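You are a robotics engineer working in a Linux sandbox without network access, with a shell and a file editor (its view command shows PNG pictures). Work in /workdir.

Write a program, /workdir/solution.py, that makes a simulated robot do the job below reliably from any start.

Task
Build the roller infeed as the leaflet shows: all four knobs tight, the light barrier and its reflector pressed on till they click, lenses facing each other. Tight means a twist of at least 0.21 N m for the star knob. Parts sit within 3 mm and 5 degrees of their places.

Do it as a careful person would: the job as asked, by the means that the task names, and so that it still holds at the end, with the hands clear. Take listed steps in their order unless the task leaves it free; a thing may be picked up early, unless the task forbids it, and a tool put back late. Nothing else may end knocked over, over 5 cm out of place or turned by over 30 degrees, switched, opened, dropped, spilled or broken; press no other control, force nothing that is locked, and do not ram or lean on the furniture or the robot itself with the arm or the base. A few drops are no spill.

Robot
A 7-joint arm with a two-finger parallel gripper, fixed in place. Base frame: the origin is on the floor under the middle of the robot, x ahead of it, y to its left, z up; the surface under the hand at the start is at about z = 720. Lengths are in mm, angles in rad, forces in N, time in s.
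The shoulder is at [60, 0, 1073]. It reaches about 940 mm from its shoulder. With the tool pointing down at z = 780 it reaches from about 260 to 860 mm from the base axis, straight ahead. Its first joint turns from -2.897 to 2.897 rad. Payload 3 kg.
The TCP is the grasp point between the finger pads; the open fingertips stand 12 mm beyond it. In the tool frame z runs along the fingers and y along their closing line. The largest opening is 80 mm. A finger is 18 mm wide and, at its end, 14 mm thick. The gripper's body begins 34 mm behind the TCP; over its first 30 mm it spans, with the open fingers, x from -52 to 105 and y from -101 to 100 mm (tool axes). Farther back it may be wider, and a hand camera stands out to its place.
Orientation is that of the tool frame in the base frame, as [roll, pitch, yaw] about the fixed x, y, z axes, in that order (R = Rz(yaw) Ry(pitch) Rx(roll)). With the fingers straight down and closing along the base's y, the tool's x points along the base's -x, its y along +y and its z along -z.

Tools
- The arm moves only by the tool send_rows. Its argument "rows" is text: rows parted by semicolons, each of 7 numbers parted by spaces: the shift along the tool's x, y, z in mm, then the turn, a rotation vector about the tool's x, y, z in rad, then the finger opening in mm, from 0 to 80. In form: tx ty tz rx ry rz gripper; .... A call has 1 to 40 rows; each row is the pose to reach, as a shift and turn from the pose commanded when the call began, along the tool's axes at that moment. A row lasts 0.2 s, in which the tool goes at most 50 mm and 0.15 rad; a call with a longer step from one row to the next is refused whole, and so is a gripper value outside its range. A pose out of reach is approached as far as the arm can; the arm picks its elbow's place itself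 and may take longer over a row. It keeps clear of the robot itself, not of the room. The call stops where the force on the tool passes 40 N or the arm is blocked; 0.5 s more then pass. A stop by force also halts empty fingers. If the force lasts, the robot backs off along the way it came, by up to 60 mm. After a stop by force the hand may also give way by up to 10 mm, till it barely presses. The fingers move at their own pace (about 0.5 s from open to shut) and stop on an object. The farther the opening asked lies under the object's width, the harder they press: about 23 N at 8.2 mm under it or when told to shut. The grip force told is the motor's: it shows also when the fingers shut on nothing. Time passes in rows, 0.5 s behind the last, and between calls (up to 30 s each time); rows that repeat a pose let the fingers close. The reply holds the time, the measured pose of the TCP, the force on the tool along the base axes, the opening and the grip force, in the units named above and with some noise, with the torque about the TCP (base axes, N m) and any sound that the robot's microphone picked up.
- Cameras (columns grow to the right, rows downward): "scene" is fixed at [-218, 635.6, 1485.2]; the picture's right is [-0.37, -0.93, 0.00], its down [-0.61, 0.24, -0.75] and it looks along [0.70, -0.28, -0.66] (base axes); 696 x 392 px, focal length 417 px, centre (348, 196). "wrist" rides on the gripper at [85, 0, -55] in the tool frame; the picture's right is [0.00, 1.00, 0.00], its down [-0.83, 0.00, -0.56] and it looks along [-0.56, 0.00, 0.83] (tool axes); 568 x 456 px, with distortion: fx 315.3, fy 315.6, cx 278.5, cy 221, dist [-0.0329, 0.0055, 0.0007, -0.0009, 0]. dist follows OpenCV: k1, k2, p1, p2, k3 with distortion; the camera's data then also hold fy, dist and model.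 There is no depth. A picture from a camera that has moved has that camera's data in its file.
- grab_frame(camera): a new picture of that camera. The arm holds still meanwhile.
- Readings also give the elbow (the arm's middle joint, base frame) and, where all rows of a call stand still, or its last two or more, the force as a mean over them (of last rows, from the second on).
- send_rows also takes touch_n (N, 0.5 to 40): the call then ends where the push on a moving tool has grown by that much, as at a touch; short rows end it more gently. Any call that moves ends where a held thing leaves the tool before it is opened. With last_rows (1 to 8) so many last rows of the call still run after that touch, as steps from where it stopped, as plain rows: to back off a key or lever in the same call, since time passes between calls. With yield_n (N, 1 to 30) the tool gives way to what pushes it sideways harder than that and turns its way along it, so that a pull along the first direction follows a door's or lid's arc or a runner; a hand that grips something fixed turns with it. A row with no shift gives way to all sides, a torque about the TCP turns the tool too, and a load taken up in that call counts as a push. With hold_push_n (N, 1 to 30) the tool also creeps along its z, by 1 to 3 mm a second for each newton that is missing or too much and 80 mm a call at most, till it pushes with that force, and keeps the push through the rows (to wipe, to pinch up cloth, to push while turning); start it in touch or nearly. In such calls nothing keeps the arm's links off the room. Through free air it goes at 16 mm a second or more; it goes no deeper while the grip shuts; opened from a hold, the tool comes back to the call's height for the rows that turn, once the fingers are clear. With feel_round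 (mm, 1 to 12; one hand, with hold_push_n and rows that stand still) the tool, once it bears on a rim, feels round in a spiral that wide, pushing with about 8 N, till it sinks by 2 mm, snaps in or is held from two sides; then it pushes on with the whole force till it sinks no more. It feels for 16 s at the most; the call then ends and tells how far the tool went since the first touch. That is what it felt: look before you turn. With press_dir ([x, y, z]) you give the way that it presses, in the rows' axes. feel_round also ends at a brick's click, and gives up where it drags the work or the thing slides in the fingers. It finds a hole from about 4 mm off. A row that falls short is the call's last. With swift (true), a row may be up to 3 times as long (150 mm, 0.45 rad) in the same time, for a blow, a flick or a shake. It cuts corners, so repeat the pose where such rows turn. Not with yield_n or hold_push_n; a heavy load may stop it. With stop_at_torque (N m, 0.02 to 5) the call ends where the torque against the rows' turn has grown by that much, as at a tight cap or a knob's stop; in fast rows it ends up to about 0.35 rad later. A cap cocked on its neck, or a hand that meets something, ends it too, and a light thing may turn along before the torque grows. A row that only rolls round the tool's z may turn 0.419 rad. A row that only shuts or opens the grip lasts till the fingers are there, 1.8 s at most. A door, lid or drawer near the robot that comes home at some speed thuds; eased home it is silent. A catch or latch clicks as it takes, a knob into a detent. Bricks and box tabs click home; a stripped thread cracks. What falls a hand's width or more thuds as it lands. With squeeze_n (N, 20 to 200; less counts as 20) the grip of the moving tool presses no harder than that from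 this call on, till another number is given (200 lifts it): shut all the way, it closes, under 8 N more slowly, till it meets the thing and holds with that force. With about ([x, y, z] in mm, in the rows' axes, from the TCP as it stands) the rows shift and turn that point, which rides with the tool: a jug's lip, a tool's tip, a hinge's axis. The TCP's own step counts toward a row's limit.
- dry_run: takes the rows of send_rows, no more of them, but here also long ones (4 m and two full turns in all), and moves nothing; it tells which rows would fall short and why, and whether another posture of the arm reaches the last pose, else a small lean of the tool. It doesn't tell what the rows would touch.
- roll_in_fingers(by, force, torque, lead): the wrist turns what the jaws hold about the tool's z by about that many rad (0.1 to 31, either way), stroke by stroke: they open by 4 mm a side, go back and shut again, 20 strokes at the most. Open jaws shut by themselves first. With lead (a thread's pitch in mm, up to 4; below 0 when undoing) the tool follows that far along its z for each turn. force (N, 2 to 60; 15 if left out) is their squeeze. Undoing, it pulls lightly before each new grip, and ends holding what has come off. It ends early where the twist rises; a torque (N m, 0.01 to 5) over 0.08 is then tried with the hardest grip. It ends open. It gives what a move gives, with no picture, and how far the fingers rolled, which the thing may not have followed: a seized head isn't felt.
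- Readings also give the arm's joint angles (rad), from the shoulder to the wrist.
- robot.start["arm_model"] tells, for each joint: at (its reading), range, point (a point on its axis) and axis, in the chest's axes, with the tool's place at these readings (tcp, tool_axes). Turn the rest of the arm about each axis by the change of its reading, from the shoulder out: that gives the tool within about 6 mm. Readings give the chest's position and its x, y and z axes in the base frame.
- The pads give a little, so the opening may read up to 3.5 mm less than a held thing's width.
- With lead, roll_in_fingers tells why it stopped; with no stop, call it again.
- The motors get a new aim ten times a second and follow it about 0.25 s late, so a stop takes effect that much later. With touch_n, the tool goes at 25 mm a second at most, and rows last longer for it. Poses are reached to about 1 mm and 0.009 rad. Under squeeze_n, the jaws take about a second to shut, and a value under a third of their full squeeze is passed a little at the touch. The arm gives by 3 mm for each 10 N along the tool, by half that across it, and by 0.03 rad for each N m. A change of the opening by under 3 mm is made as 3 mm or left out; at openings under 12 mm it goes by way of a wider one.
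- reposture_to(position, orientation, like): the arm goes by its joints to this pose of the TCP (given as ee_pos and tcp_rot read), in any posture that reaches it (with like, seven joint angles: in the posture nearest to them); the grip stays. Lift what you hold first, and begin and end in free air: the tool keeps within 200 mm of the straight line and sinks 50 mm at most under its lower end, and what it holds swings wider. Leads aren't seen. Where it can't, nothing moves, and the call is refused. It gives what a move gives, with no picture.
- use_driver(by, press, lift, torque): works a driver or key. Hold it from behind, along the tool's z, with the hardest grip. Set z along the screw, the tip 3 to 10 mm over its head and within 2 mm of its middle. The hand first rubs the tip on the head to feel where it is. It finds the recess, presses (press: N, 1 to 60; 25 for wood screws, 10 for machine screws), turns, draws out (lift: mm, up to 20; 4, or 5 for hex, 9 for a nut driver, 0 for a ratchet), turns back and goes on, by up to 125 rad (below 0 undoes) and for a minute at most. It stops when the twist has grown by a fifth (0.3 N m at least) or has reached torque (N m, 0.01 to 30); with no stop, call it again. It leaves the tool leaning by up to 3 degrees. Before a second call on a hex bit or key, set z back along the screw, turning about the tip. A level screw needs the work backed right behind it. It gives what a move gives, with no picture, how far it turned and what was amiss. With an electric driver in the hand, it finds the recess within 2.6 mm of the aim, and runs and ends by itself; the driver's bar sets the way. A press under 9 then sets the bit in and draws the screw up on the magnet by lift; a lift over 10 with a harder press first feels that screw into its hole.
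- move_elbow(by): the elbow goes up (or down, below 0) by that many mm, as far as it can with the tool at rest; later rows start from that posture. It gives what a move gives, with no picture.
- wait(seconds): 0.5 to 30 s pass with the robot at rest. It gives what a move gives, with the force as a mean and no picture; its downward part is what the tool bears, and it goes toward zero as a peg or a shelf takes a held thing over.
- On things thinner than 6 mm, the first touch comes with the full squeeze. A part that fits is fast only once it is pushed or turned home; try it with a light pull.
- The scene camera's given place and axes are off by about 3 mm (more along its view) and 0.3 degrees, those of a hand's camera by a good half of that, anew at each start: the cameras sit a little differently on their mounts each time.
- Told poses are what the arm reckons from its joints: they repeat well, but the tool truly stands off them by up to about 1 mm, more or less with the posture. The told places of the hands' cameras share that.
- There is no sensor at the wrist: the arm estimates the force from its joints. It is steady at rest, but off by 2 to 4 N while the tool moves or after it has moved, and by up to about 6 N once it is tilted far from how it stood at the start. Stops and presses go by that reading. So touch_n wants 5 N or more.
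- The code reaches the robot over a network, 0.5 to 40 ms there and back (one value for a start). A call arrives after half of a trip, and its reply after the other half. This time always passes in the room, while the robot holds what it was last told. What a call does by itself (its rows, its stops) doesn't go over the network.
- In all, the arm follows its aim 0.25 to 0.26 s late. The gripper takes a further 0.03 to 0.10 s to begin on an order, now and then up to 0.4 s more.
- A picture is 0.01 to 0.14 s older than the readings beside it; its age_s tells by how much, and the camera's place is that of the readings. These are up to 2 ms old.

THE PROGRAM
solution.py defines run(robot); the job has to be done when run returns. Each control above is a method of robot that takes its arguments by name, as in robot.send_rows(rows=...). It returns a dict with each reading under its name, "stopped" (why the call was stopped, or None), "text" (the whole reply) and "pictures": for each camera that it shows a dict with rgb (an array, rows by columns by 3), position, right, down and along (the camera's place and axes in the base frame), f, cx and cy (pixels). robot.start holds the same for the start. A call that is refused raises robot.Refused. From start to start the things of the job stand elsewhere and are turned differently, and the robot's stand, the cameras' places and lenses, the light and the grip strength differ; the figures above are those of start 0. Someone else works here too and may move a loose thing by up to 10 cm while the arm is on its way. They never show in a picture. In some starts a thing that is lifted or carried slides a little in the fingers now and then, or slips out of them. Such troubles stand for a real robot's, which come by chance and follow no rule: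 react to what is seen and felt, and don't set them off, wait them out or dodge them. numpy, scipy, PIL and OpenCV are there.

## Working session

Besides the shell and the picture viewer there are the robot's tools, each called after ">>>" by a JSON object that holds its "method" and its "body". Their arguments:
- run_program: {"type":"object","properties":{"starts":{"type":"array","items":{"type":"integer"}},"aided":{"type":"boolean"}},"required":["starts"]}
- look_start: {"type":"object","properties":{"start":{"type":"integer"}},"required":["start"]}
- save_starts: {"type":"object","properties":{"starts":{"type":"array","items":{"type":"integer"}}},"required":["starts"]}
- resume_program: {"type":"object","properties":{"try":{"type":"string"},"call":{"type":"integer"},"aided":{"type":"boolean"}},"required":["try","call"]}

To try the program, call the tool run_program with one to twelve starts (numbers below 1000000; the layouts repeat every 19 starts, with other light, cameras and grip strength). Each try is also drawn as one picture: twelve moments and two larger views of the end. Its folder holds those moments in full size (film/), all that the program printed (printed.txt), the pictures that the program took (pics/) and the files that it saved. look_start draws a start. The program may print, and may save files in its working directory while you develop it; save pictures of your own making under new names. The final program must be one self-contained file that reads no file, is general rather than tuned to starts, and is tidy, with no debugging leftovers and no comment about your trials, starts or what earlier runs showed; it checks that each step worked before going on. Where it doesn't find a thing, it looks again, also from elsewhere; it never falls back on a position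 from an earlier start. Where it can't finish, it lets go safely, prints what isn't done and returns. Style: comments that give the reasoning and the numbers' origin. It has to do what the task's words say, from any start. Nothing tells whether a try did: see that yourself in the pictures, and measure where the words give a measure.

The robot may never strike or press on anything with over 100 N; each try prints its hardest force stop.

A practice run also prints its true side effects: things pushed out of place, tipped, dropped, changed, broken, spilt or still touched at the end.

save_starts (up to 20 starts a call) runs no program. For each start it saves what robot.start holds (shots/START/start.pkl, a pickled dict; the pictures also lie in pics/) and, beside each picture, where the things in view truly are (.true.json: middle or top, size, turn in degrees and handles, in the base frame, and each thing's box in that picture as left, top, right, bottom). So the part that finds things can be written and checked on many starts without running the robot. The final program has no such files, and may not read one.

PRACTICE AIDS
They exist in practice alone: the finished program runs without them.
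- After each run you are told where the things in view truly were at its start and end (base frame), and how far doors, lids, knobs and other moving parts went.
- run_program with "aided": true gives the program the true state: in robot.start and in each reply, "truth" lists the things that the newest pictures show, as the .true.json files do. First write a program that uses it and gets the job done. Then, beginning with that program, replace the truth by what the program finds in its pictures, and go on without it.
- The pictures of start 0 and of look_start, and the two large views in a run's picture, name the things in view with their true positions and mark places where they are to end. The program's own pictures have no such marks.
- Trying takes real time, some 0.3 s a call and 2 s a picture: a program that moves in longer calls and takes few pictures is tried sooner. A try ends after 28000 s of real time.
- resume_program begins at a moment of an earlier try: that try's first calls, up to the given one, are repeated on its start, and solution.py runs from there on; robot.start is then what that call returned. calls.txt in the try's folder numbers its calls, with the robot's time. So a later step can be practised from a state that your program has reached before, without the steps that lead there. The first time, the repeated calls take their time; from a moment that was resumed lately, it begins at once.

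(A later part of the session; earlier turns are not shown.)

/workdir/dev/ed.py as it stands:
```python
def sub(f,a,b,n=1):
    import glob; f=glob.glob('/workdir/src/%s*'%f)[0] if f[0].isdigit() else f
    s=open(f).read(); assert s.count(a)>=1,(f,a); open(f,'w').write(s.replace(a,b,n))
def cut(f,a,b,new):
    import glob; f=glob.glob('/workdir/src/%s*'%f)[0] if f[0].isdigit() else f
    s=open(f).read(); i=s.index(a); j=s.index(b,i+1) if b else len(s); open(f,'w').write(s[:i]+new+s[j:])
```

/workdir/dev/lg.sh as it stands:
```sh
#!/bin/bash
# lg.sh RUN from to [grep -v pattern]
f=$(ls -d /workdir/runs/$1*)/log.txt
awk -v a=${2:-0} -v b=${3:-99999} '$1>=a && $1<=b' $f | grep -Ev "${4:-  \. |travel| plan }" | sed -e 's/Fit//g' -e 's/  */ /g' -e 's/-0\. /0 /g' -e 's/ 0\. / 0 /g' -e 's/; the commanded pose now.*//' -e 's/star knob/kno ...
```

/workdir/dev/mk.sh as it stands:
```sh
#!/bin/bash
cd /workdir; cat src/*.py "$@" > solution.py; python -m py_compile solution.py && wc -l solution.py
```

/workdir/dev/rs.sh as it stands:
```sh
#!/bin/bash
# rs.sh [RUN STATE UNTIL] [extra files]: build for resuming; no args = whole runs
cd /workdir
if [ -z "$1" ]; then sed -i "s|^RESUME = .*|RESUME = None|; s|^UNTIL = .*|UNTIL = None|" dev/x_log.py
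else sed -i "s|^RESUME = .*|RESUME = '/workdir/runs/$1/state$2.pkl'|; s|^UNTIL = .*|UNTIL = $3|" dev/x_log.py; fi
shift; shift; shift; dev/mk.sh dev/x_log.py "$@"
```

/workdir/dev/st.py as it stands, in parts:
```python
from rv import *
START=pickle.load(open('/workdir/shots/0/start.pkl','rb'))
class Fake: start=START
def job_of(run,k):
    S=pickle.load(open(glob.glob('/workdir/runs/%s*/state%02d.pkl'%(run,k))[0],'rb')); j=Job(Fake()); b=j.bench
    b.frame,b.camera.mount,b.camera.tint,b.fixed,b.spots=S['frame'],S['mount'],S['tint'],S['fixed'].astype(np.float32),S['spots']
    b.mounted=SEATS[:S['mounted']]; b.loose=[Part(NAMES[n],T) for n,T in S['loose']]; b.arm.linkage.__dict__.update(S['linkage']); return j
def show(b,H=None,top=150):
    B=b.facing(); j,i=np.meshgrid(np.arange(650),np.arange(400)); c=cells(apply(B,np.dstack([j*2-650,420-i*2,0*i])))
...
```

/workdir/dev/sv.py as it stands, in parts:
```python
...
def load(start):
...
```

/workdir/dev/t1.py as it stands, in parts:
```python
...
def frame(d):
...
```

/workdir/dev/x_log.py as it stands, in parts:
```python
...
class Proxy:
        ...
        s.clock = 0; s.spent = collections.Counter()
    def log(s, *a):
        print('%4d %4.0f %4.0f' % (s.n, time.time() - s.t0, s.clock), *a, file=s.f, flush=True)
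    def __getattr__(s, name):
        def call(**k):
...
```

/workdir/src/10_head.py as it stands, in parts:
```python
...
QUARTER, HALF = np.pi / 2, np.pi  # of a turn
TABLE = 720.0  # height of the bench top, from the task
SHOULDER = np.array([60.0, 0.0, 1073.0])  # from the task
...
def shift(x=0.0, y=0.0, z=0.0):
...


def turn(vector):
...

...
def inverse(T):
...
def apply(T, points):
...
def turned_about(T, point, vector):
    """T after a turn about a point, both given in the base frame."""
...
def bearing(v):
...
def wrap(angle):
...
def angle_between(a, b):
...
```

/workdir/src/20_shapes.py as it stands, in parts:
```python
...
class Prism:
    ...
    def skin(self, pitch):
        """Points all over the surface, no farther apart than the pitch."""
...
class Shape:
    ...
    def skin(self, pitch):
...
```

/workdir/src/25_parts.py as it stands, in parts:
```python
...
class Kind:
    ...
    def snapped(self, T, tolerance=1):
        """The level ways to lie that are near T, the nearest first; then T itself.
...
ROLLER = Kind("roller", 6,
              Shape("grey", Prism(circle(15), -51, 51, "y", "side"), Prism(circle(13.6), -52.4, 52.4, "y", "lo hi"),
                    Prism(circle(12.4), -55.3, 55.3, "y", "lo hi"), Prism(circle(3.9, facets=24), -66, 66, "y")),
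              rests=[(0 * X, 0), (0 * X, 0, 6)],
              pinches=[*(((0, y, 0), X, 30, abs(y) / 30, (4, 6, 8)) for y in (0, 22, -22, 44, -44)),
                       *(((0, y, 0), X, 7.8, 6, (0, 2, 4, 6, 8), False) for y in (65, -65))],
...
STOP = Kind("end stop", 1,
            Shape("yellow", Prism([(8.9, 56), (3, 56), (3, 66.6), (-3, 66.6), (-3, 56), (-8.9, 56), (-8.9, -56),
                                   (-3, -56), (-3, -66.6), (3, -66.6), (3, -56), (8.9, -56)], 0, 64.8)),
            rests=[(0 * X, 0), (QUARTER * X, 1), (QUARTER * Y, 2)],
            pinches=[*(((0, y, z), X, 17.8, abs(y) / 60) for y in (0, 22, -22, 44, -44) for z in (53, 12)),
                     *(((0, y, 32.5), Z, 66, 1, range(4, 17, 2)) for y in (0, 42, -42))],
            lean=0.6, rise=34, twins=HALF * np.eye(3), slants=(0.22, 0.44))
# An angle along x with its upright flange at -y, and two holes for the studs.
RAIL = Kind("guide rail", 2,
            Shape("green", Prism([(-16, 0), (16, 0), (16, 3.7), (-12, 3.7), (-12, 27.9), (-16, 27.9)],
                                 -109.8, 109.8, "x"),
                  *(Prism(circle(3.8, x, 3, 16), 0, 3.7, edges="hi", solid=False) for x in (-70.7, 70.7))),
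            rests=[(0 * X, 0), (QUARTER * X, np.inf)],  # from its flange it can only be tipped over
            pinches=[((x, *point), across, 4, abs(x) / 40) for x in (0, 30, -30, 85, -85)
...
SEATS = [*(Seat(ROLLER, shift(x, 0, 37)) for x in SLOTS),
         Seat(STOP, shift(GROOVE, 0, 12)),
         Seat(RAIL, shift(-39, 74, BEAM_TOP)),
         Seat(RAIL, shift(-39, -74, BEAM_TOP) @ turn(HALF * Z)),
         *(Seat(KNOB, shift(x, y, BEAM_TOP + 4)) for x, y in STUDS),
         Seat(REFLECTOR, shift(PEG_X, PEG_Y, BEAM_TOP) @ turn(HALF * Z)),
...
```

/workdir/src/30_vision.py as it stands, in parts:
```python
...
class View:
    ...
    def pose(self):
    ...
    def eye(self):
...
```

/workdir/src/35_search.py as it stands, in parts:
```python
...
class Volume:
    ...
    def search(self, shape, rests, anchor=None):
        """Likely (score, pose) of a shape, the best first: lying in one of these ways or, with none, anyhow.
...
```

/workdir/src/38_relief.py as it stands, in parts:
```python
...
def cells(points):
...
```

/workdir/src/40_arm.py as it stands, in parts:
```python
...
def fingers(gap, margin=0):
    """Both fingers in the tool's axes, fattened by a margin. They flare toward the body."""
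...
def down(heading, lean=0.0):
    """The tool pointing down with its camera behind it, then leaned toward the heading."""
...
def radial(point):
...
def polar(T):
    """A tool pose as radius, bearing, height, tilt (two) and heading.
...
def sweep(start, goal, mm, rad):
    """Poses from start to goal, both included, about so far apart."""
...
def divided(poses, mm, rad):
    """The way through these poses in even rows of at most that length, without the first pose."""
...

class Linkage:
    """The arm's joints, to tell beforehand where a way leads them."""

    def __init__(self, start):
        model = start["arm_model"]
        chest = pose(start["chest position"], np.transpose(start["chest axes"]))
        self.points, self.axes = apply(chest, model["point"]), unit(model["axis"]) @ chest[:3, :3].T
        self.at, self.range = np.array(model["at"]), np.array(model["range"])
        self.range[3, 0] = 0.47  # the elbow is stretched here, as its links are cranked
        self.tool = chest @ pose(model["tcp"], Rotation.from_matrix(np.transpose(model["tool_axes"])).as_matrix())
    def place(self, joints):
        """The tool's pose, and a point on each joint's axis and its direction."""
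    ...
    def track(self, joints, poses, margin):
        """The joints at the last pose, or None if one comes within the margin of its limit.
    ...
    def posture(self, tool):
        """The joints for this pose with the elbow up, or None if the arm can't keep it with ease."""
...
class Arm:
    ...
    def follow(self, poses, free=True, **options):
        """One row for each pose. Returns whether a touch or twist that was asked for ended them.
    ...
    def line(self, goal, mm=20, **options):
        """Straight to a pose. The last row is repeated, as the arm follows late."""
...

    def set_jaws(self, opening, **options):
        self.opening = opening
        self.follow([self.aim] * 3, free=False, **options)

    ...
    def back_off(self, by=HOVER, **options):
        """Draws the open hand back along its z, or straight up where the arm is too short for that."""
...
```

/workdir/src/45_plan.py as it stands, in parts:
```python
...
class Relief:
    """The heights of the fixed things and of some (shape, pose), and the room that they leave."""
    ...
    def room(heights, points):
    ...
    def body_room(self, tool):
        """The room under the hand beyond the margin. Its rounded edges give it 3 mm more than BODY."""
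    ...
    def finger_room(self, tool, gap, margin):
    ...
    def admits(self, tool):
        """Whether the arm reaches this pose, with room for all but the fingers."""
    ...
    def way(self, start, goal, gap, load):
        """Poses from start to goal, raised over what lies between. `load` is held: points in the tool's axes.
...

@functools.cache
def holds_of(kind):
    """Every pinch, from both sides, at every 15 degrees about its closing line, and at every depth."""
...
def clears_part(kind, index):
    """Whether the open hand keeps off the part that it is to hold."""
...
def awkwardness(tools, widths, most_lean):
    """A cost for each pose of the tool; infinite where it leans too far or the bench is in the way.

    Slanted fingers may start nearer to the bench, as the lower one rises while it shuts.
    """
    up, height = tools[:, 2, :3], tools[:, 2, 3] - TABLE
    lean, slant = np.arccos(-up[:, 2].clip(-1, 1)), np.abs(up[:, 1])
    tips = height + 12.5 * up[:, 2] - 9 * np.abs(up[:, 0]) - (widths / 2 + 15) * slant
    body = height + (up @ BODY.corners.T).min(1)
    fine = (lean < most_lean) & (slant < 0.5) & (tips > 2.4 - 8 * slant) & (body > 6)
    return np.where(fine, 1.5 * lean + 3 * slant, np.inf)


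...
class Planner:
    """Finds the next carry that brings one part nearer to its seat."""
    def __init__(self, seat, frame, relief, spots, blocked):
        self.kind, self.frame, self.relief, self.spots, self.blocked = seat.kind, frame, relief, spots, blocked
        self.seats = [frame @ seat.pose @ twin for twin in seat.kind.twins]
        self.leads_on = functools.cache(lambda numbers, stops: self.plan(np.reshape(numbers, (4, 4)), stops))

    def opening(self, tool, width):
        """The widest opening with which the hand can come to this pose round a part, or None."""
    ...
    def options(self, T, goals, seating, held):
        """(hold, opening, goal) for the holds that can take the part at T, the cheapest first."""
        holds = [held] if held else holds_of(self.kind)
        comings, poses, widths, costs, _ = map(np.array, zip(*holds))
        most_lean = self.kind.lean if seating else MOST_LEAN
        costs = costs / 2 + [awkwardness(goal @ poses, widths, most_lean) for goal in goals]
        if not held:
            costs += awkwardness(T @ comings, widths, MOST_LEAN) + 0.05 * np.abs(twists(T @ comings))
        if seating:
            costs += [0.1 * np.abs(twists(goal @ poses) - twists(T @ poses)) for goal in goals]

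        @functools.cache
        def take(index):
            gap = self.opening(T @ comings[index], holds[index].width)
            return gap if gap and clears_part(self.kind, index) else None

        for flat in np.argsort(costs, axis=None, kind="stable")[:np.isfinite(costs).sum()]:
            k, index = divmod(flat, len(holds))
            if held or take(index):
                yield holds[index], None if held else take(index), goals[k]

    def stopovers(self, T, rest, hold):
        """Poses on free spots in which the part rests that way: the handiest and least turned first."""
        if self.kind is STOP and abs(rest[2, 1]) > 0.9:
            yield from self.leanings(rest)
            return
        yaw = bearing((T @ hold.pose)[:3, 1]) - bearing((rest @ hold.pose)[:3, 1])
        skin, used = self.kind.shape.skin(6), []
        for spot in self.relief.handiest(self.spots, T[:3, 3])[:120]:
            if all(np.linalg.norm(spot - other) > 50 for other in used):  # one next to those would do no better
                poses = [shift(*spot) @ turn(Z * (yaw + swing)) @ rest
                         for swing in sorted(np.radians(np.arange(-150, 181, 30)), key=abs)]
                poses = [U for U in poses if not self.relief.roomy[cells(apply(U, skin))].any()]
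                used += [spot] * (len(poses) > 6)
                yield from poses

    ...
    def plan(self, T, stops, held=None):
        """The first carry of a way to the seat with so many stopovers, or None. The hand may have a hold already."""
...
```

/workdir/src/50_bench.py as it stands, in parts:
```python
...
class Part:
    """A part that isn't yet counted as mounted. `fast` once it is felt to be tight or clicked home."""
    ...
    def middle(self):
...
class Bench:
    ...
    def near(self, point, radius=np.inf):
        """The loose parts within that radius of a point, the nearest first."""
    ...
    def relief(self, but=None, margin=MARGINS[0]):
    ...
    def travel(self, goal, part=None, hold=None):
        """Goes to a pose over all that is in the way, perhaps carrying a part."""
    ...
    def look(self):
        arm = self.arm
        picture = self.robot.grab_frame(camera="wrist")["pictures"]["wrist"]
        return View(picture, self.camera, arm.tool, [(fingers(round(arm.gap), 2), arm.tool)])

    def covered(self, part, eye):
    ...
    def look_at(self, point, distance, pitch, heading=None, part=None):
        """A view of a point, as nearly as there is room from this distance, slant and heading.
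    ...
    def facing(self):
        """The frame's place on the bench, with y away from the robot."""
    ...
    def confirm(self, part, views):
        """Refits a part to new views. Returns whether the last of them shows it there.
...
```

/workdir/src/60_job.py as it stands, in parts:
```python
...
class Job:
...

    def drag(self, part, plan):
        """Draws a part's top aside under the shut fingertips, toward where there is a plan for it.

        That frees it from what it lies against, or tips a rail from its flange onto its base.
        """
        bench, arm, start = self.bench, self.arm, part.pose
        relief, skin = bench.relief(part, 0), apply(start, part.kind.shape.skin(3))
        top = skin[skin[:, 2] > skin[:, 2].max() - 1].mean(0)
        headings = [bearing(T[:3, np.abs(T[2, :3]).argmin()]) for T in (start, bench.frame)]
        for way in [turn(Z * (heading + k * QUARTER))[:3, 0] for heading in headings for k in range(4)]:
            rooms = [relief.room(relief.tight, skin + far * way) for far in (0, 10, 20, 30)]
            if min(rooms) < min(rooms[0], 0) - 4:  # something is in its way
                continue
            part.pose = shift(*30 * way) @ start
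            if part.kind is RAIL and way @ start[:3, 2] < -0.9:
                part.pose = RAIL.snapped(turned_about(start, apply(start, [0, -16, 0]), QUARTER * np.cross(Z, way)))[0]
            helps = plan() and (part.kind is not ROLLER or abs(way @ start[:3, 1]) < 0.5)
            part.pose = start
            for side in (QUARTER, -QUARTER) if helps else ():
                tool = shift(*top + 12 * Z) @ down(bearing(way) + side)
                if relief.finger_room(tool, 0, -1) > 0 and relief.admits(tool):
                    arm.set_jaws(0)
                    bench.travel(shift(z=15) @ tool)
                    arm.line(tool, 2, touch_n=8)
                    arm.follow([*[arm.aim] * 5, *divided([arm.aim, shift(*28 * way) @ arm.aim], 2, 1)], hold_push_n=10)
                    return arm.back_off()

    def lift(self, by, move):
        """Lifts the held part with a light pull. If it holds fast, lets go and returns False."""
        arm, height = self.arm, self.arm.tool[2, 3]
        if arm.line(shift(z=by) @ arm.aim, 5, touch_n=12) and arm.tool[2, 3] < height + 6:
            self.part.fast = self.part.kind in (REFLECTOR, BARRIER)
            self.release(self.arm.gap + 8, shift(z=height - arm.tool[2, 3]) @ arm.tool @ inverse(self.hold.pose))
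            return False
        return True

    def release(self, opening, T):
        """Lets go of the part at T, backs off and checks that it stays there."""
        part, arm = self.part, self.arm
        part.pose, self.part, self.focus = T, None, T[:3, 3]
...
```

```bash
cd /workdir/dev; cat > t62.py <<'EOF'
from st import *
import cProfile,pstats
j=job_of('043_start113',6); b=j.bench; part=[p for p in b.loose if p.kind is STOP][0]
part.pose=shift(892.6,280.1,TABLE)@turn(Z*np.radians(-158))
L=b.arm.linkage; print(L.range.round(2)); print((L.place(L.at)[1]).round())
rel=b.relief(part,0)
for lean in (0,0.22,0.44,0.6,0.8):
    for h in (1,-1):
        tool=shift(892.6,280.1,775)@turn(Z*np.radians(22))@turn(-Y*lean)@down(h*QUARTER)
        q=L.posture(tool); q0=L.track(np.array([0.3,0.4,0,1.9,0,0.84,-polar(tool)[5]]).clip(L.range[:,0]+.17,L.range[:,1]-.17),sweep(L.place(np.array([0.3,0.4,0,1.9,0,0.84,-polar(tool)[5]]).clip(L.range[:,0]+.17,L.range[:,1]-.17))[0],tool,60,.2),0.0)
        print(lean,h,None if q is None else q.round(2),None if q0 is None else q0.round(2),round(rel.body_room(tool)))
pr=cProfile.Profile(); pr.enable(); t=time.time(); print(j.plan([part],SEATS[6]), time.time()-t); pr.disable()
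pstats.Stats(pr).sort_stats('cumtime').print_stats(12)
EOF
timeout 400 python t62.py 2>&1 | cut -c1-150 | grep -v '^$'
```

```text
[[-2.86  2.86]
 [-1.73  1.73]
 [-2.86  2.86]
 [ 0.47  3.04]
 [-2.86  2.86]
 [-0.58  3.12]
 [-3.65  2.08]]
[[  60.   -0. 1073.]
 [  60.   -0. 1073.]
 [  32. -100. 1372.]
 [  52.  -24. 1399.]
 [ 142.  300. 1195.]
 [ 142.  300. 1195.]
 [ 165.  384. 1088.]]
0 1 None None 92
0 -1 None None 92
0.22 1 None None 69
0.22 -1 None None 69
0.44 1 None None 39
0.44 -1 None None 39
0.6 1 [ 0.31  1.4   0.04  0.77  0.03  0.37 -1.68] [ 0.3   1.4   0.04  0.77  0.02  0.37 -1.67] 21
0.6 -1 [0.31 1.4  0.04 0.77 0.03 0.37 1.47] [0.3  1.4  0.04 0.77 0.02 0.37 1.47] 21
0.8 1 [ 0.28  1.39  0.09  0.9   0.03  0.05 -1.72] [ 0.28  1.39  0.09  0.9   0.02  0.05 -1.71] 6
0.8 -1 [0.28 1.39 0.09 0.9  0.03 0.05 1.42] [0.28 1.39 0.09 0.9  0.02 0.05 1.43] 6
None 78.85201597213745
         77338289 function calls in 78.846 seconds
   Ordered by: cumulative time
   List reduced from 196 to 12 due to restriction <12>
   ncalls  tottime  percall  cumtime  percall filename:lineno(function)
        1    0.000    0.000   78.852   78.852 all.py:1807(plan)
       12    0.004    0.000   78.761    6.563 all.py:1411(plan)
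       12    0.497    0.041   78.757    6.563 all.py:1365(options)
    34380    0.144    0.000   77.191    0.002 all.py:1376(take)
    34380    0.209    0.000   77.047    0.002 all.py:1352(opening)
    34140    0.042    0.000   70.085    0.002 all.py:1270(admits)
    26734    0.253    0.000   67.084    0.003 all.py:1154(posture)
    26734    2.969    0.000   43.386    0.002 all.py:1138(track)
    26734    0.328    0.000   17.093    0.001 all.py:1098(sweep)
   175685    8.296    0.000   15.555    0.000 all.py:1129(place)
   148951    3.245    0.000   13.487    0.000 all.py:45(turn_of)
    80202    1.262    0.000   10.011    0.000 all.py:1075(polar)
```

```bash
cd /workdir/dev; cat > t63.py <<'EOF'
import json,glob,numpy as np,collections
D=collections.defaultdict(dict)
for s in range(19):
    seen={}
    for d in glob.glob('/workdir/shots/*'):
        n=int(d.split('/')[-1])
        if n%19!=s: continue
        for f in glob.glob(d+'/pics/*.true.json'):
            t=json.load(open(f)); t=t if isinstance(t,list) else t.get('things',t)
            for x in t:
                c=x.get('centre') or x.get('middle')
                if c: seen[(x['name'],tuple(np.round(np.array(c)/30)))]=c
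    for (n,_),c in seen.items(): D[n].setdefault(s,[]).append(np.hypot(c[0]-60,c[1]))
for n,v in D.items(): print(n.ljust(14),'max',sorted(int(max(x)) for x in v.values()),'min',min(int(min(x)) for x in v.values()))
EOF
python t63.py; grep -h "isn't where it was" ../runs/03[167]*/printed.txt | sort | uniq -c
```

```text
roller frame   max [525, 530, 544, 551, 552, 556, 558, 567, 591, 595, 599, 604, 634, 643, 646, 647, 653, 656, 659] min 525
roller         max [560, 607, 659, 677, 679, 681, 705, 709, 715, 745, 752, 769, 773, 776, 815, 825, 826, 831, 833] min 246
guide rail     max [360, 366, 385, 392, 396, 401, 409, 431, 433, 433, 459, 468, 486, 491, 492, 494, 499, 502, 504] min 281
end stop       max [362, 535, 563, 600, 614, 616, 669, 672, 684, 708, 726, 728, 754, 758, 766, 831, 842, 852, 865] min 362
star knob      max [559, 605, 605, 611, 615, 656, 662, 679, 695, 723, 736, 739, 742, 743, 747, 756, 767, 771, 807] min 315
light barrier  max [439, 497, 514, 526, 586, 593, 594, 595, 621, 640, 660, 674, 716, 728, 736, 746, 750, 753, 758] min 439
reflector      max [328, 411, 450, 487, 517, 520, 534, 563, 604, 608, 616, 654, 658, 664, 676, 704, 722, 745, 768] min 328
      3 end stop: it isn't where it was
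     13 guide rail: it isn't where it was
      3 reflector: it isn't where it was
      2 roller: it isn't where it was
     12 star knob: it isn't where it was
```

```bash
cd /workdir/dev; cat > /tmp/e.py <<'EOF'
from ed import *
sub('45', '''    """A cost for each pose of the tool; infinite where it leans too far or the bench is in the way.
''', '''    """A cost for each pose of the tool; infinite where it leans too far, is out of reach or meets the bench.
''')
sub('45', '''    fine = (lean < most_lean) & (slant < 0.5) & (tips > 2.4 - 8 * slant) & (body > 6)
''', '''    fine = (lean < most_lean) & (slant < 0.65) & (tips > 2.4 - 8 * slant) & (body > 6) & within_reach(tools)
''')
sub('40', '''class Linkage:
''', '''def within_reach(tools):
    """A quick first test. By the arm's model, the wrist lies 210 mm behind the TCP and 88 mm off the
    tool's axis, and gets 720 mm from the shoulder."""
    shoulder = np.einsum("nij,ni->nj", tools[:, :3, :3], SHOULDER - tools[:, :3, 3])
    return np.hypot(np.hypot(shoulder[:, 0], shoulder[:, 1]) - 88, shoulder[:, 2] + 210) < 720


class Linkage:
''')
sub('45', '''        self.leads_on = functools.cache(lambda numbers, stops: self.plan(np.reshape(numbers, (4, 4)), stops))
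''', '''        self.leads_on = functools.cache(lambda numbers, stops: self.plan(np.reshape(numbers, (4, 4)), stops))
        self.takes = {}  # the opening, or None, for each pose of the part and hold that has been tried
''')
cut('45', '''        @functools.cache
        def take(index):''', '''    def stopovers(''', '''        for flat in np.argsort(costs, axis=None, kind="stable")[:np.isfinite(costs).sum()]:
            k, index = divmod(flat, len(holds))
            key = T.tobytes(), index
            if not held and key not in self.takes:
                gap = self.opening(T @ comings[index], widths[index])
                self.takes[key] = gap if gap and clears_part(self.kind, index) else None
            if held or self.takes[key]:
                yield holds[index], None if held else self.takes[key], goals[k]

''')
sub('25', "lean=0.6, rise=34, twins=HALF * np.eye(3), slants=(0.22, 0.44))", "lean=0.6, rise=34, twins=HALF * np.eye(3), slants=(0.22, 0.44, 0.66))")
EOF
PYTHONPATH=. python /tmp/e.py; sed -n '/def options/,/def stopovers/p' ../src/45_plan.py; python - <<'EOF'
import re
s=open('/workdir/dev/x_log.py').read()
s=s.replace("    def log(s, *a):\n","    def log(s, *a):\n        if time.time() - s.t0 > 1200: raise TimeoutError('watchdog')\n")
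open('/workdir/dev/x_log.py','w').write(s)
EOF
cat >> t62.py <<'EOF'
for name,p in (('pts',L.place(L.at)),):
    T,pts,ax=p; print(apply(inverse(T),pts[5]).round(1), np.linalg.norm(pts[3]-pts[1]), np.linalg.norm(pts[5]-pts[3]))
EOF
timeout 400 python t62.py 2>&1 | cut -c1-150 | grep -v '^$' | tail -32
```

```text
    def options(self, T, goals, seating, held):
        """(hold, opening, goal) for the holds that can take the part at T, the cheapest first."""
        holds = [held] if held else holds_of(self.kind)
        comings, poses, widths, costs, _ = map(np.array, zip(*holds))
        most_lean = self.kind.lean if seating else MOST_LEAN
        costs = costs / 2 + [awkwardness(goal @ poses, widths, most_lean) for goal in goals]
        if not held:
            costs += awkwardness(T @ comings, widths, MOST_LEAN) + 0.05 * np.abs(twists(T @ comings))
        if seating:
            costs += [0.1 * np.abs(twists(goal @ poses) - twists(T @ poses)) for goal in goals]

        for flat in np.argsort(costs, axis=None, kind="stable")[:np.isfinite(costs).sum()]:
            k, index = divmod(flat, len(holds))
            key = T.tobytes(), index
            if not held and key not in self.takes:
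                gap = self.opening(T @ comings[index], widths[index])
                self.takes[key] = gap if gap and clears_part(self.kind, index) else None
            if held or self.takes[key]:
                yield holds[index], None if held else self.takes[key], goals[k]

    def stopovers(self, T, rest, hold):
0.44 -1 None None 39
0.6 1 [ 0.31  1.4   0.04  0.77  0.03  0.37 -1.68] [ 0.3   1.4   0.04  0.77  0.02  0.37 -1.67] 21
0.6 -1 [0.31 1.4  0.04 0.77 0.03 0.37 1.47] [0.3  1.4  0.04 0.77 0.02 0.37 1.47] 21
0.8 1 [ 0.28  1.39  0.09  0.9   0.03  0.05 -1.72] [ 0.28  1.39  0.09  0.9   0.02  0.05 -1.71] 6
0.8 -1 [0.28 1.39 0.09 0.9  0.03 0.05 1.42] [0.28 1.39 0.09 0.9  0.02 0.05 1.43] 6
(<lib.Part object at 0x7f21079c5a90>, Move(hold=Hold(coming=array([[ 0.  ,  0.79, -0.61,  0.  ],
       [ 1.  ,  0.  ,  0.  , 22.  ],
       [ 0.  , -0.61, -0.79, 53.  ],
       [ 0.  ,  0.  ,  0.  ,  1.  ]]), pose=array([[ 0.,  1.,  0.,  0.],
       [ 1.,  0.,  0., 22.],
       [ 0.,  0., -1., 53.],
       [ 0.,  0.,  0.,  1.]]), width=17.8, cost=0.36666666666666664, firm=True), take=np.float64(33.8), goal=array([[ -0.67,  -0.74,   0.  , 671.16],
       [  0.74,  -0.67,   0.  , 294.96],
       [ -0.  ,   0.  ,   1.  , 732.09],
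       [  0.  ,   0.  ,   0.  ,   1.  ]]), leave=33.8, seated=True)) 1.2504487037658691
         1352423 function calls (1352362 primitive calls) in 1.244 seconds
   Ordered by: cumulative time
   List reduced from 240 to 12 due to restriction <12>
   ncalls  tottime  percall  cumtime  percall filename:lineno(function)
        1    0.000    0.000    1.250    1.250 all.py:1814(plan)
        1    0.000    0.000    1.215    1.215 all.py:1418(plan)
        2    0.061    0.030    1.209    0.604 all.py:1373(options)
        1    0.129    0.129    1.002    1.002 all.py:1306(holds_of)
    91728    0.146    0.000    0.333    0.000 all.py:1313(<genexpr>)
   103447    0.114    0.000    0.293    0.000 all.py:31(pose)
    35674    0.172    0.000    0.281    0.000 all.py:41(turn)
    61469    0.017    0.000    0.188    0.000 all.py:37(shift)
       27    0.000    0.000    0.089    0.003 all.py:1360(opening)
[  23.6  -84.8 -207. ] 326.60350583877624 392.78046606145
```

```bash
cd /workdir/dev; sed -i 's/the wrist lies 210 mm behind/the wrist lies 207 mm behind/; s/shoulder\[:, 2\] + 210/shoulder[:, 2] + 207/' ../src/40_arm.py; cat > t64.py <<'EOF'
import re,glob,numpy as np
for f in sorted(glob.glob('/workdir/runs/0[23]*/log.txt')):
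    L=open(f).read().split('\n'); bad=False
    for l in L:
        if 'DROPPED' in l or 'RAISED' in l: bad=True
        m=re.search(r'confirm \[([a-z ]+)@\[([^\]]*)\].*-> False.*truth off \[([^\]]*)\]',l)
        if m and not bad:
            o=np.array(m[3].split(),float); p=np.array(m[2].split(),float)
            if np.linalg.norm(o)>8: print(f.split('/')[3],l.split()[0],m[1],p,-o,l.split('yaw')[1]); break
EOF
python t64.py
```

```text
025_start19 132 roller [178.6 454.1 733.9] [15.4  8.9  7.1]  44.0 tilt 0
026_start19 296 star knob [700.  220.  740.7] [-7.  19.  -6.7]  -56.0 tilt 77
029_start5 197 guide rail [254.2 266.8 733.9] [46.8 52.2  0.1]  144.0 tilt 0
030_start14 121 roller [177.5 578.9 741. ] [-28.5  20.1   7. ]  28.0 tilt 15
030_start15 422 star knob [396.7 217.1 734.1] [-51.7  73.9  -0.1]  172.0 tilt 77
031_start12 616 reflector [701.8 139.7 727.8] [67.2  0.3  0.2]  132.0 tilt 90
031_start97 257 guide rail [297.9 360.6 757.7] [-20.9  12.4 -23.7]  -32.0 tilt 0
032_start13 144 roller [431.3 600.6 735. ] [-186.3    0.4   -0. ]  137.0 tilt 18
033_start13 144 roller [431.3 600.6 735. ] [-186.3    0.4   -0. ]  137.0 tilt 18
034_start97 197 guide rail [377.1 346.  734.6] [67.9 10.  45.4]  133.0 tilt 0
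035_start97 197 guide rail [377.1 346.  734.6] [67.9 10.  45.4]  133.0 tilt 0
```

```bash
cd /workdir/dev; cat > t65.py <<'EOF'
from st import *
import sys,os
rng=np.random.default_rng(int(sys.argv[1])); tot=collections.Counter(); bad=collections.Counter(); T0=time.time()
runs=[d.split('/')[-1] for d in sorted(glob.glob('/workdir/runs/03[167]_*'))][int(sys.argv[1])%2::2]
for run in runs:
    j=job_of(run,0); b=j.bench; all_loose=list(b.loose)
    for k in (5,6,7,9,13,14):
        seat=SEATS[k]; b.mounted=SEATS[:k]; done=collections.Counter(s.kind for s in b.mounted)
        b.loose=[p for p in all_loose if not (p.kind is ROLLER and p.middle[2]>738) and done[p.kind]<p.kind.count]
        for part in [p for p in b.loose if p.kind is seat.kind]:
            P0=part.pose; rel=b.relief(part); m=part.middle
            for n in range(3):
                for _ in range(30):
                    a=rng.uniform(0,6.3); U=shift(*100*np.array([np.cos(a),np.sin(a)]))@turned_about(P0,m,Z*rng.uniform(-.5,.5))
                    c=apply(U,part.kind.shape.middle)
                    if not rel.roomy[cells(apply(U,part.kind.shape.skin(6)))].any() and np.linalg.norm(b.spots-c[:2],axis=1).min()<90: break
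                else: continue
                part.pose=U; t=time.time(); r=j.plan([part],seat); tot[seat.kind.name]+=1
                if not r or time.time()-t>15:
                    bad[seat.kind.name]+=not r; print(run,seat.kind.name,'r %.0f'%np.hypot(c[0]-60,c[1]),'frame',apply(inverse(b.facing()),c).round(),'yaw-rad %.0f'%np.degrees(wrap(bearing(U[:3,1 if abs(U[2,1])<.7 else 2])-radial(c))),'%.0fs'%(time.time()-t),'ok' if r else 'NONE',flush=True)
            part.pose=P0
    if time.time()-T0>480: break
print(dict(tot),dict(bad))
EOF
(timeout 570 python t65.py 0 > /tmp/o0.txt 2>&1 &) ; timeout 570 python t65.py 1 > /tmp/o1.txt 2>&1; sleep 5; cat /tmp/o0.txt /tmp/o1.txt | cut -c1-200
```

```text
031_start0 roller r 930 frame [-317.  260.   15.] yaw-rad 31 1s NONE
031_start0 star knob r 865 frame [271. 147.  14.] yaw-rad -100 0s NONE
031_start13 star knob r 843 frame [212. 263.  14.] yaw-rad 100 0s NONE
031_start13 star knob r 851 frame [293. 234.  14.] yaw-rad 149 0s NONE
031_start98 reflector r 845 frame [283. 221.   8.] yaw-rad -163 0s NONE
031_start98 reflector r 867 frame [373. 201.   8.] yaw-rad -132 0s NONE
036_start100 light barrier r 702 frame [182. 142.  10.] yaw-rad 134 0s NONE
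036_start102 roller r 921 frame [-347.  211.   15.] yaw-rad 28 1s NONE
036_start102 roller r 923 frame [-291.  231.   15.] yaw-rad -8 1s NONE
036_start102 star knob r 884 frame [433.  86.  14.] yaw-rad 37 0s NONE
036_start106 roller r 915 frame [-278.  228.   15.] yaw-rad -108 1s NONE
037_start108 roller r 785 frame [-337.  228.   15.] yaw-rad -149 1s NONE
037_start108 star knob r 841 frame [208. 262.  14.] yaw-rad 155 0s NONE
037_start108 star knob r 856 frame [268. 251.  14.] yaw-rad 127 0s NONE
037_start112 roller r 858 frame [-282.  234.   15.] yaw-rad -142 0s NONE
031_start97 roller r 935 frame [-292.  276.   15.] yaw-rad 86 0s NONE
031_start97 roller r 934 frame [-286.  277.   15.] yaw-rad 78 1s NONE
031_start97 guide rail r 444 frame [  98. -159.   15.] yaw-rad 23 1s NONE
031_start97 guide rail r 452 frame [ 100. -150.   15.] yaw-rad 33 1s NONE
031_start97 guide rail r 469 frame [ 102. -134.   15.] yaw-rad 1 1s NONE
036_start101 end stop r 949 frame [349. 302.  32.] yaw-rad -111 3s NONE
036_start101 end stop r 922 frame [241. 314.  32.] yaw-rad -127 3s NONE
Traceback (most recent call last):
  File "/workdir/dev/t65.py", line 6, in <module>
    j=job_of(run,0); b=j.bench; all_loose=list(b.loose)
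  File "/workdir/dev/st.py", line 5, in job_of
    S=pickle.load(open(glob.glob('/workdir/runs/%s*/state%02d.pkl'%(run,k))[0],'rb')); j=Job(Fake()); b=j.bench
                       ~~~~~~~~~~~~~~~~~~~~~~~~~~~~~~~~~~~~~~~~~~~~~~~~~~~~^^^
IndexError: list index out of range
```

```bash
cd /workdir/dev; cat > t66.py <<'EOF'
from st import *
# reach envelope on an empty bench: largest radius with a plan, for each yaw against the radial
j=job_of('031_start13',0); b=j.bench; b.fixed[:]=0; b.loose=[]
for k,rest in ((5,0),(6,0),(7,0),(9,1),(9,2),(9,0),(13,1),(13,3),(14,1)):
    seat=SEATS[k]; b.mounted=SEATS[:k]; out=[]
    for yaw in range(0,180,15):
        lo,hi=760,1000
        while hi-lo>8:
            r=(lo+hi)/2; U=shift(60,0,TABLE)@turn(Z*(radial(b.frame[:3,3])-0.6))@shift(r)@turn(Z*np.radians(yaw))@seat.kind.rests[rest].pose
            part=Part(seat.kind,U); b.loose=[part]
            P=Planner(seat,b.frame,REL if yaw or lo>760 or hi<1000 else (REL:=b.relief(part,4)),b.spots,[])
            if any(P.plan(part.pose,s) for s in range(4)): lo=r
            else: hi=r
        out.append(int(lo))
    print(seat.kind.name,rest,out,flush=True)
EOF
timeout 570 python t66.py
```

```text
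roller 0 [842, 857, 872, 887, 902, 917, 940, 910, 902, 887, 872, 857]
end stop 0 [887, 895, 910, 925, 925, 932, 940, 932, 925, 925, 910, 895]
guide rail 0 [970, 955, 940, 917, 895, 865, 850, 865, 895, 917, 940, 955]
star knob 1 [880, 865, 857, 842, 865, 880, 887, 880, 865, 850, 865, 872]
star knob 2 [835, 842, 850, 850, 850, 857, 865, 842, 842, 850, 850, 842]
star knob 0 [865, 887, 865, 880, 880, 865, 887, 865, 880, 880, 865, 887]
reflector 1 [872, 865, 850, 842, 865, 880, 880, 880, 865, 842, 850, 865]
reflector 3 [895, 880, 865, 850, 865, 872, 880, 865, 850, 850, 865, 880]
light barrier 1 [880, 865, 850, 850, 865, 880, 895, 880, 865, 850, 850, 865]
```

```bash
cd /workdir/dev; cat > /tmp/e.py <<'EOF'
from ed import *
cut('60', '''    def drag(self, part, plan):''', '''    def lift(self, by, move):''', '''    def drag(self, part, plan):
        """Draws a part a stroke toward where there is a plan for it.

        That frees it from what it lies against, brings it within reach, or tips a rail from its flange
        onto its base.
        """
        start, relief = part.pose, self.bench.relief(part, 0)
        skin = apply(start, part.kind.shape.skin(3))
        top = skin[skin[:, 2] > skin[:, 2].max() - 1].mean(0)
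        headings = [bearing(T[:3, np.abs(T[2, :3]).argmin()]) for T in (start, self.bench.frame)]
        for far, heading, quarters in itertools.product((30, 90), headings, range(4)):
            way = turn(Z * (heading + quarters * QUARTER))[:3, 0]
            rooms = [relief.room(relief.tight, skin + by * way) for by in range(0, far + 1, 10)]
            if min(rooms) < min(rooms[0], 0) - 4 or part.kind is ROLLER and abs(way @ start[:3, 1]) > 0.5:
                continue  # something is in its way, or it would have to skid
            part.pose = shift(*far * way) @ start
            if part.kind is RAIL and way @ start[:3, 2] < -0.9:
                part.pose = RAIL.snapped(turned_about(start, apply(start, [0, -16, 0]), QUARTER * np.cross(Z, way)))[0]
            helps, part.pose = plan(), start
            if helps and self.stroke(top, way, relief):
                return

    def stroke(self, point, way, relief):
        """Presses the shut fingertips on a point and draws them along by their own breadth, if there is room."""
        arm = self.arm
        for lean, side in itertools.product((0, 0.4, 0.8), (QUARTER, -QUARTER)):
            axes = turn(lean * turn(Z * radial(point))[:3, :3] @ -Y) @ down(bearing(way) + side)
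            tips = apply(axes, fingers(0).corners)
            tool = shift(*point - tips[tips[:, 2] < tips[:, 2].min() + 1].mean(0)) @ axes
            if relief.finger_room(tool, 0, -1) > 0 and relief.admits(tool):
                arm.set_jaws(0)
                self.bench.travel(shift(z=15) @ tool)
                arm.line(shift(z=-1) @ tool, 2, touch_n=8)
                arm.press([*[arm.aim] * 5, *divided([arm.aim, shift(*28 * way) @ arm.aim], 2, 1)], 10)
                arm.back_off()
                return True
        return False

''')
sub('60', '''        arm = self.arm
        arm.follow([arm.aim] * 3, hold_push_n=force, feel_round=3, press_dir=(-arm.aim[2, :3]).tolist())
        return "snap" in arm.reply["text"].partition("heard")[2]
''', '''        self.arm.press([self.arm.aim] * 3, force, feel_round=3)
        return "snap" in self.arm.reply["text"].partition("heard")[2]
''')
sub('40', '''    def set_jaws(self, opening, **options):''', '''    def press(self, poses, force, **options):
        """Follows poses while it pushes straight down with that force."""
        self.follow(poses, hold_push_n=force, press_dir=(-self.aim[2, :3]).tolist(), **options)

    def set_jaws(self, opening, **options):''')
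EOF
PYTHONPATH=. python /tmp/e.py; cat > /tmp/x_exp.py <<'EOF'

def experiment(job, P):
    b = job.bench; plain = Relief.admits
    for name, least in (('light barrier', 0.7), ('reflector', 0.3), ('star knob', 0.7), ('end stop', 0.3)):
        part = max((p for p in b.loose if p.kind.name == name), key=lambda p: p.middle[0]); m = part.middle
        b.confirm(part, [b.look_at(part.middle, 190, 0.55, None, part)])
        r = lambda: np.linalg.norm((part.middle - SHOULDER)[:2]); r0 = r()
        stroke = Job.stroke
        def forced(self, point, way, relief):
            relief.admits = lambda T: angle_between(T[:3, 2], -Z) > least and plain(relief, T)
            return stroke(self, point, way, relief)
        Job.stroke = forced
        job.drag(part, lambda: r() < r0 - 20); Job.stroke = stroke
        b.search(part.middle)
        print(name, m.round(), [(p.middle.round(), p.pose[2, :3].round(1)) for p in b.near(m, 100) if p.kind.name == name])
    b.mounted = SEATS[:6]
EOF
cd ..; dev/rs.sh 037_start113 06 7 /tmp/x_exp.py
```

```text
2305 solution.py
```

>>> {"method": "resume_program", "body": {"try": "037_start113", "call": 172, "aided": true}}

```text
start 113: the program ran to its end; ended at 444 s after 55 calls; force stops 0; side effects: none; picture: runs/044_start113/film.png
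truly, at the start (base frame, mm): roller frame middle [577.0, 399.0, 748.0], turned -48.0 degrees; roller middle [243.0, 408.0, 741.0], turned 44.0 degrees; roller middle [278.0, 443.0, 741.0], turned 44.0 degrees; roller middle [314.0, 478.0, 741.0], turned 44.0 degrees; roller middle [350.0, 513.0, 741.0], turned 44.0 degrees; roller middle [386.0, 548.0, 741.0], turned 44.0 degrees; roller middle [425.0, 740.0, 735.0], turned -84.0 degrees; guide rail middle [459.0, 292.0, 734.0], turned -42.0 degrees; guide rail middle [421.0, 234.0, 734.0], turned 140.0 degrees; end stop middle [882.0, 272.0, 753.0], turned -155.0 degrees; star knob middle [641.0, 0.0, 735.0], turned -149.0 degrees; star knob middle [665.0, 85.0, 735.0], turned 93.0 degrees; star knob middle [761.0, 249.0, 735.0], turned 20.0 degrees; star knob middle [578.0, 172.0, 735.0], turned 16.0 degrees; light barrier middle [761.0, 147.0, 730.0], turned 112.0 degrees; reflector middle [782.0, 24.0, 728.0], turned -40.0 degrees
truly, at the end (base frame, mm): roller frame middle [577.0, 399.0, 748.0], turned -48.0 degrees; roller middle [613.0, 358.0, 757.0], turned -48.0 degrees; roller middle [582.0, 393.0, 757.0], turned -48.0 degrees; roller middle [550.0, 428.0, 757.0], turned -48.0 degrees; roller middle [518.0, 463.0, 757.0], turned -48.0 degrees; roller middle [487.0, 497.0, 757.0], turned -48.0 degrees; roller middle [646.0, 324.0, 757.0], turned -47.0 degrees; guide rail middle [459.0, 292.0, 734.0], turned -42.0 degrees; guide rail middle [421.0, 234.0, 734.0], turned 140.0 degrees; end stop middle [856.0, 260.0, 729.0], turned -155.0 degrees; star knob middle [641.0, 0.0, 735.0], turned -149.0 degrees; star knob middle [665.0, 85.0, 735.0], turned 93.0 degrees; star knob middle [761.0, 249.0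, 735.0], turned 20.0 degrees; star knob middle [578.0, 172.0, 735.0], turned 16.0 degrees; light barrier middle [761.0, 147.0, 730.0], turned 112.0 degrees; reflector middle [757.0, 42.0, 728.0], turned -40.0 degrees
light barrier [761. 146. 730.] [(array([761., 147., 730.]), array([-0.,  1.,  0.]))]
reflector [782.  25. 728.] [(array([757.,  43., 728.]), array([0., 1., 0.]))]
star knob [761. 250. 734.] [(array([761., 250., 734.]), array([-0.,  1., -0.]))]
end stop [881. 273. 752.] [(array([855., 261., 729.]), array([-1., -0., -0.]))]
Not mounted: end stop, guide rail, guide rail, star knob, star knob, star knob, star knob, reflector, light barrier.
calls 227 real 76 sim 444 {'send': 41, 'repo': 5, 'grab': 9}
```

```bash
cd /workdir; W=200 dev/lg.sh 044_start113 0 330 "travel|find_missing|review|confirm|repo" | grep -E "touch_n|hold_push|search" | head -30
```

```text
184 search [[760.89 147.47 729.75]]  
190 . send 9 {'touch_n': 8} [792.7, 23.8, 753.4] F [-0.7, -1.8, 3.6] Tz 0.26 gap 0.0 q3 0.09 
191 . send 20 {'hold_push_n': 10} [773.8, 40.6, 753.2] F [2.1, -4.1, 9.4] Tz 0.21 gap 0.0 q3 0.05 
200 search [[782.18 24.86 727.8 ]]  
210 search [[761.08 249.56 734.1 ]]  
216 . send 9 {'touch_n': 8} [885.8, 264.8, 804.7] F [0.5, 0.0, 4.0] Tz 0.04 gap 0.0 q3 -0.08 
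217 . send 20 {'hold_push_n': 10} [859.8, 252.9, 802.3] F [-2.5, 0.4, 9.2] Tz 0.1 gap 0.0 q3 0.03 
226 search [[882.21 271.9 752.4 ]]  
```

```bash
cd /workdir; sed -i 's/for lean, side in itertools.product((0, 0.4, 0.8), (QUARTER, -QUARTER)):/for lean, side in itertools.product((0, 0.4, 0.8), (QUARTER, -QUARTER, 0, HALF)):/' src/60_job.py; dev/rs.sh
```

```text
2289 solution.py
```

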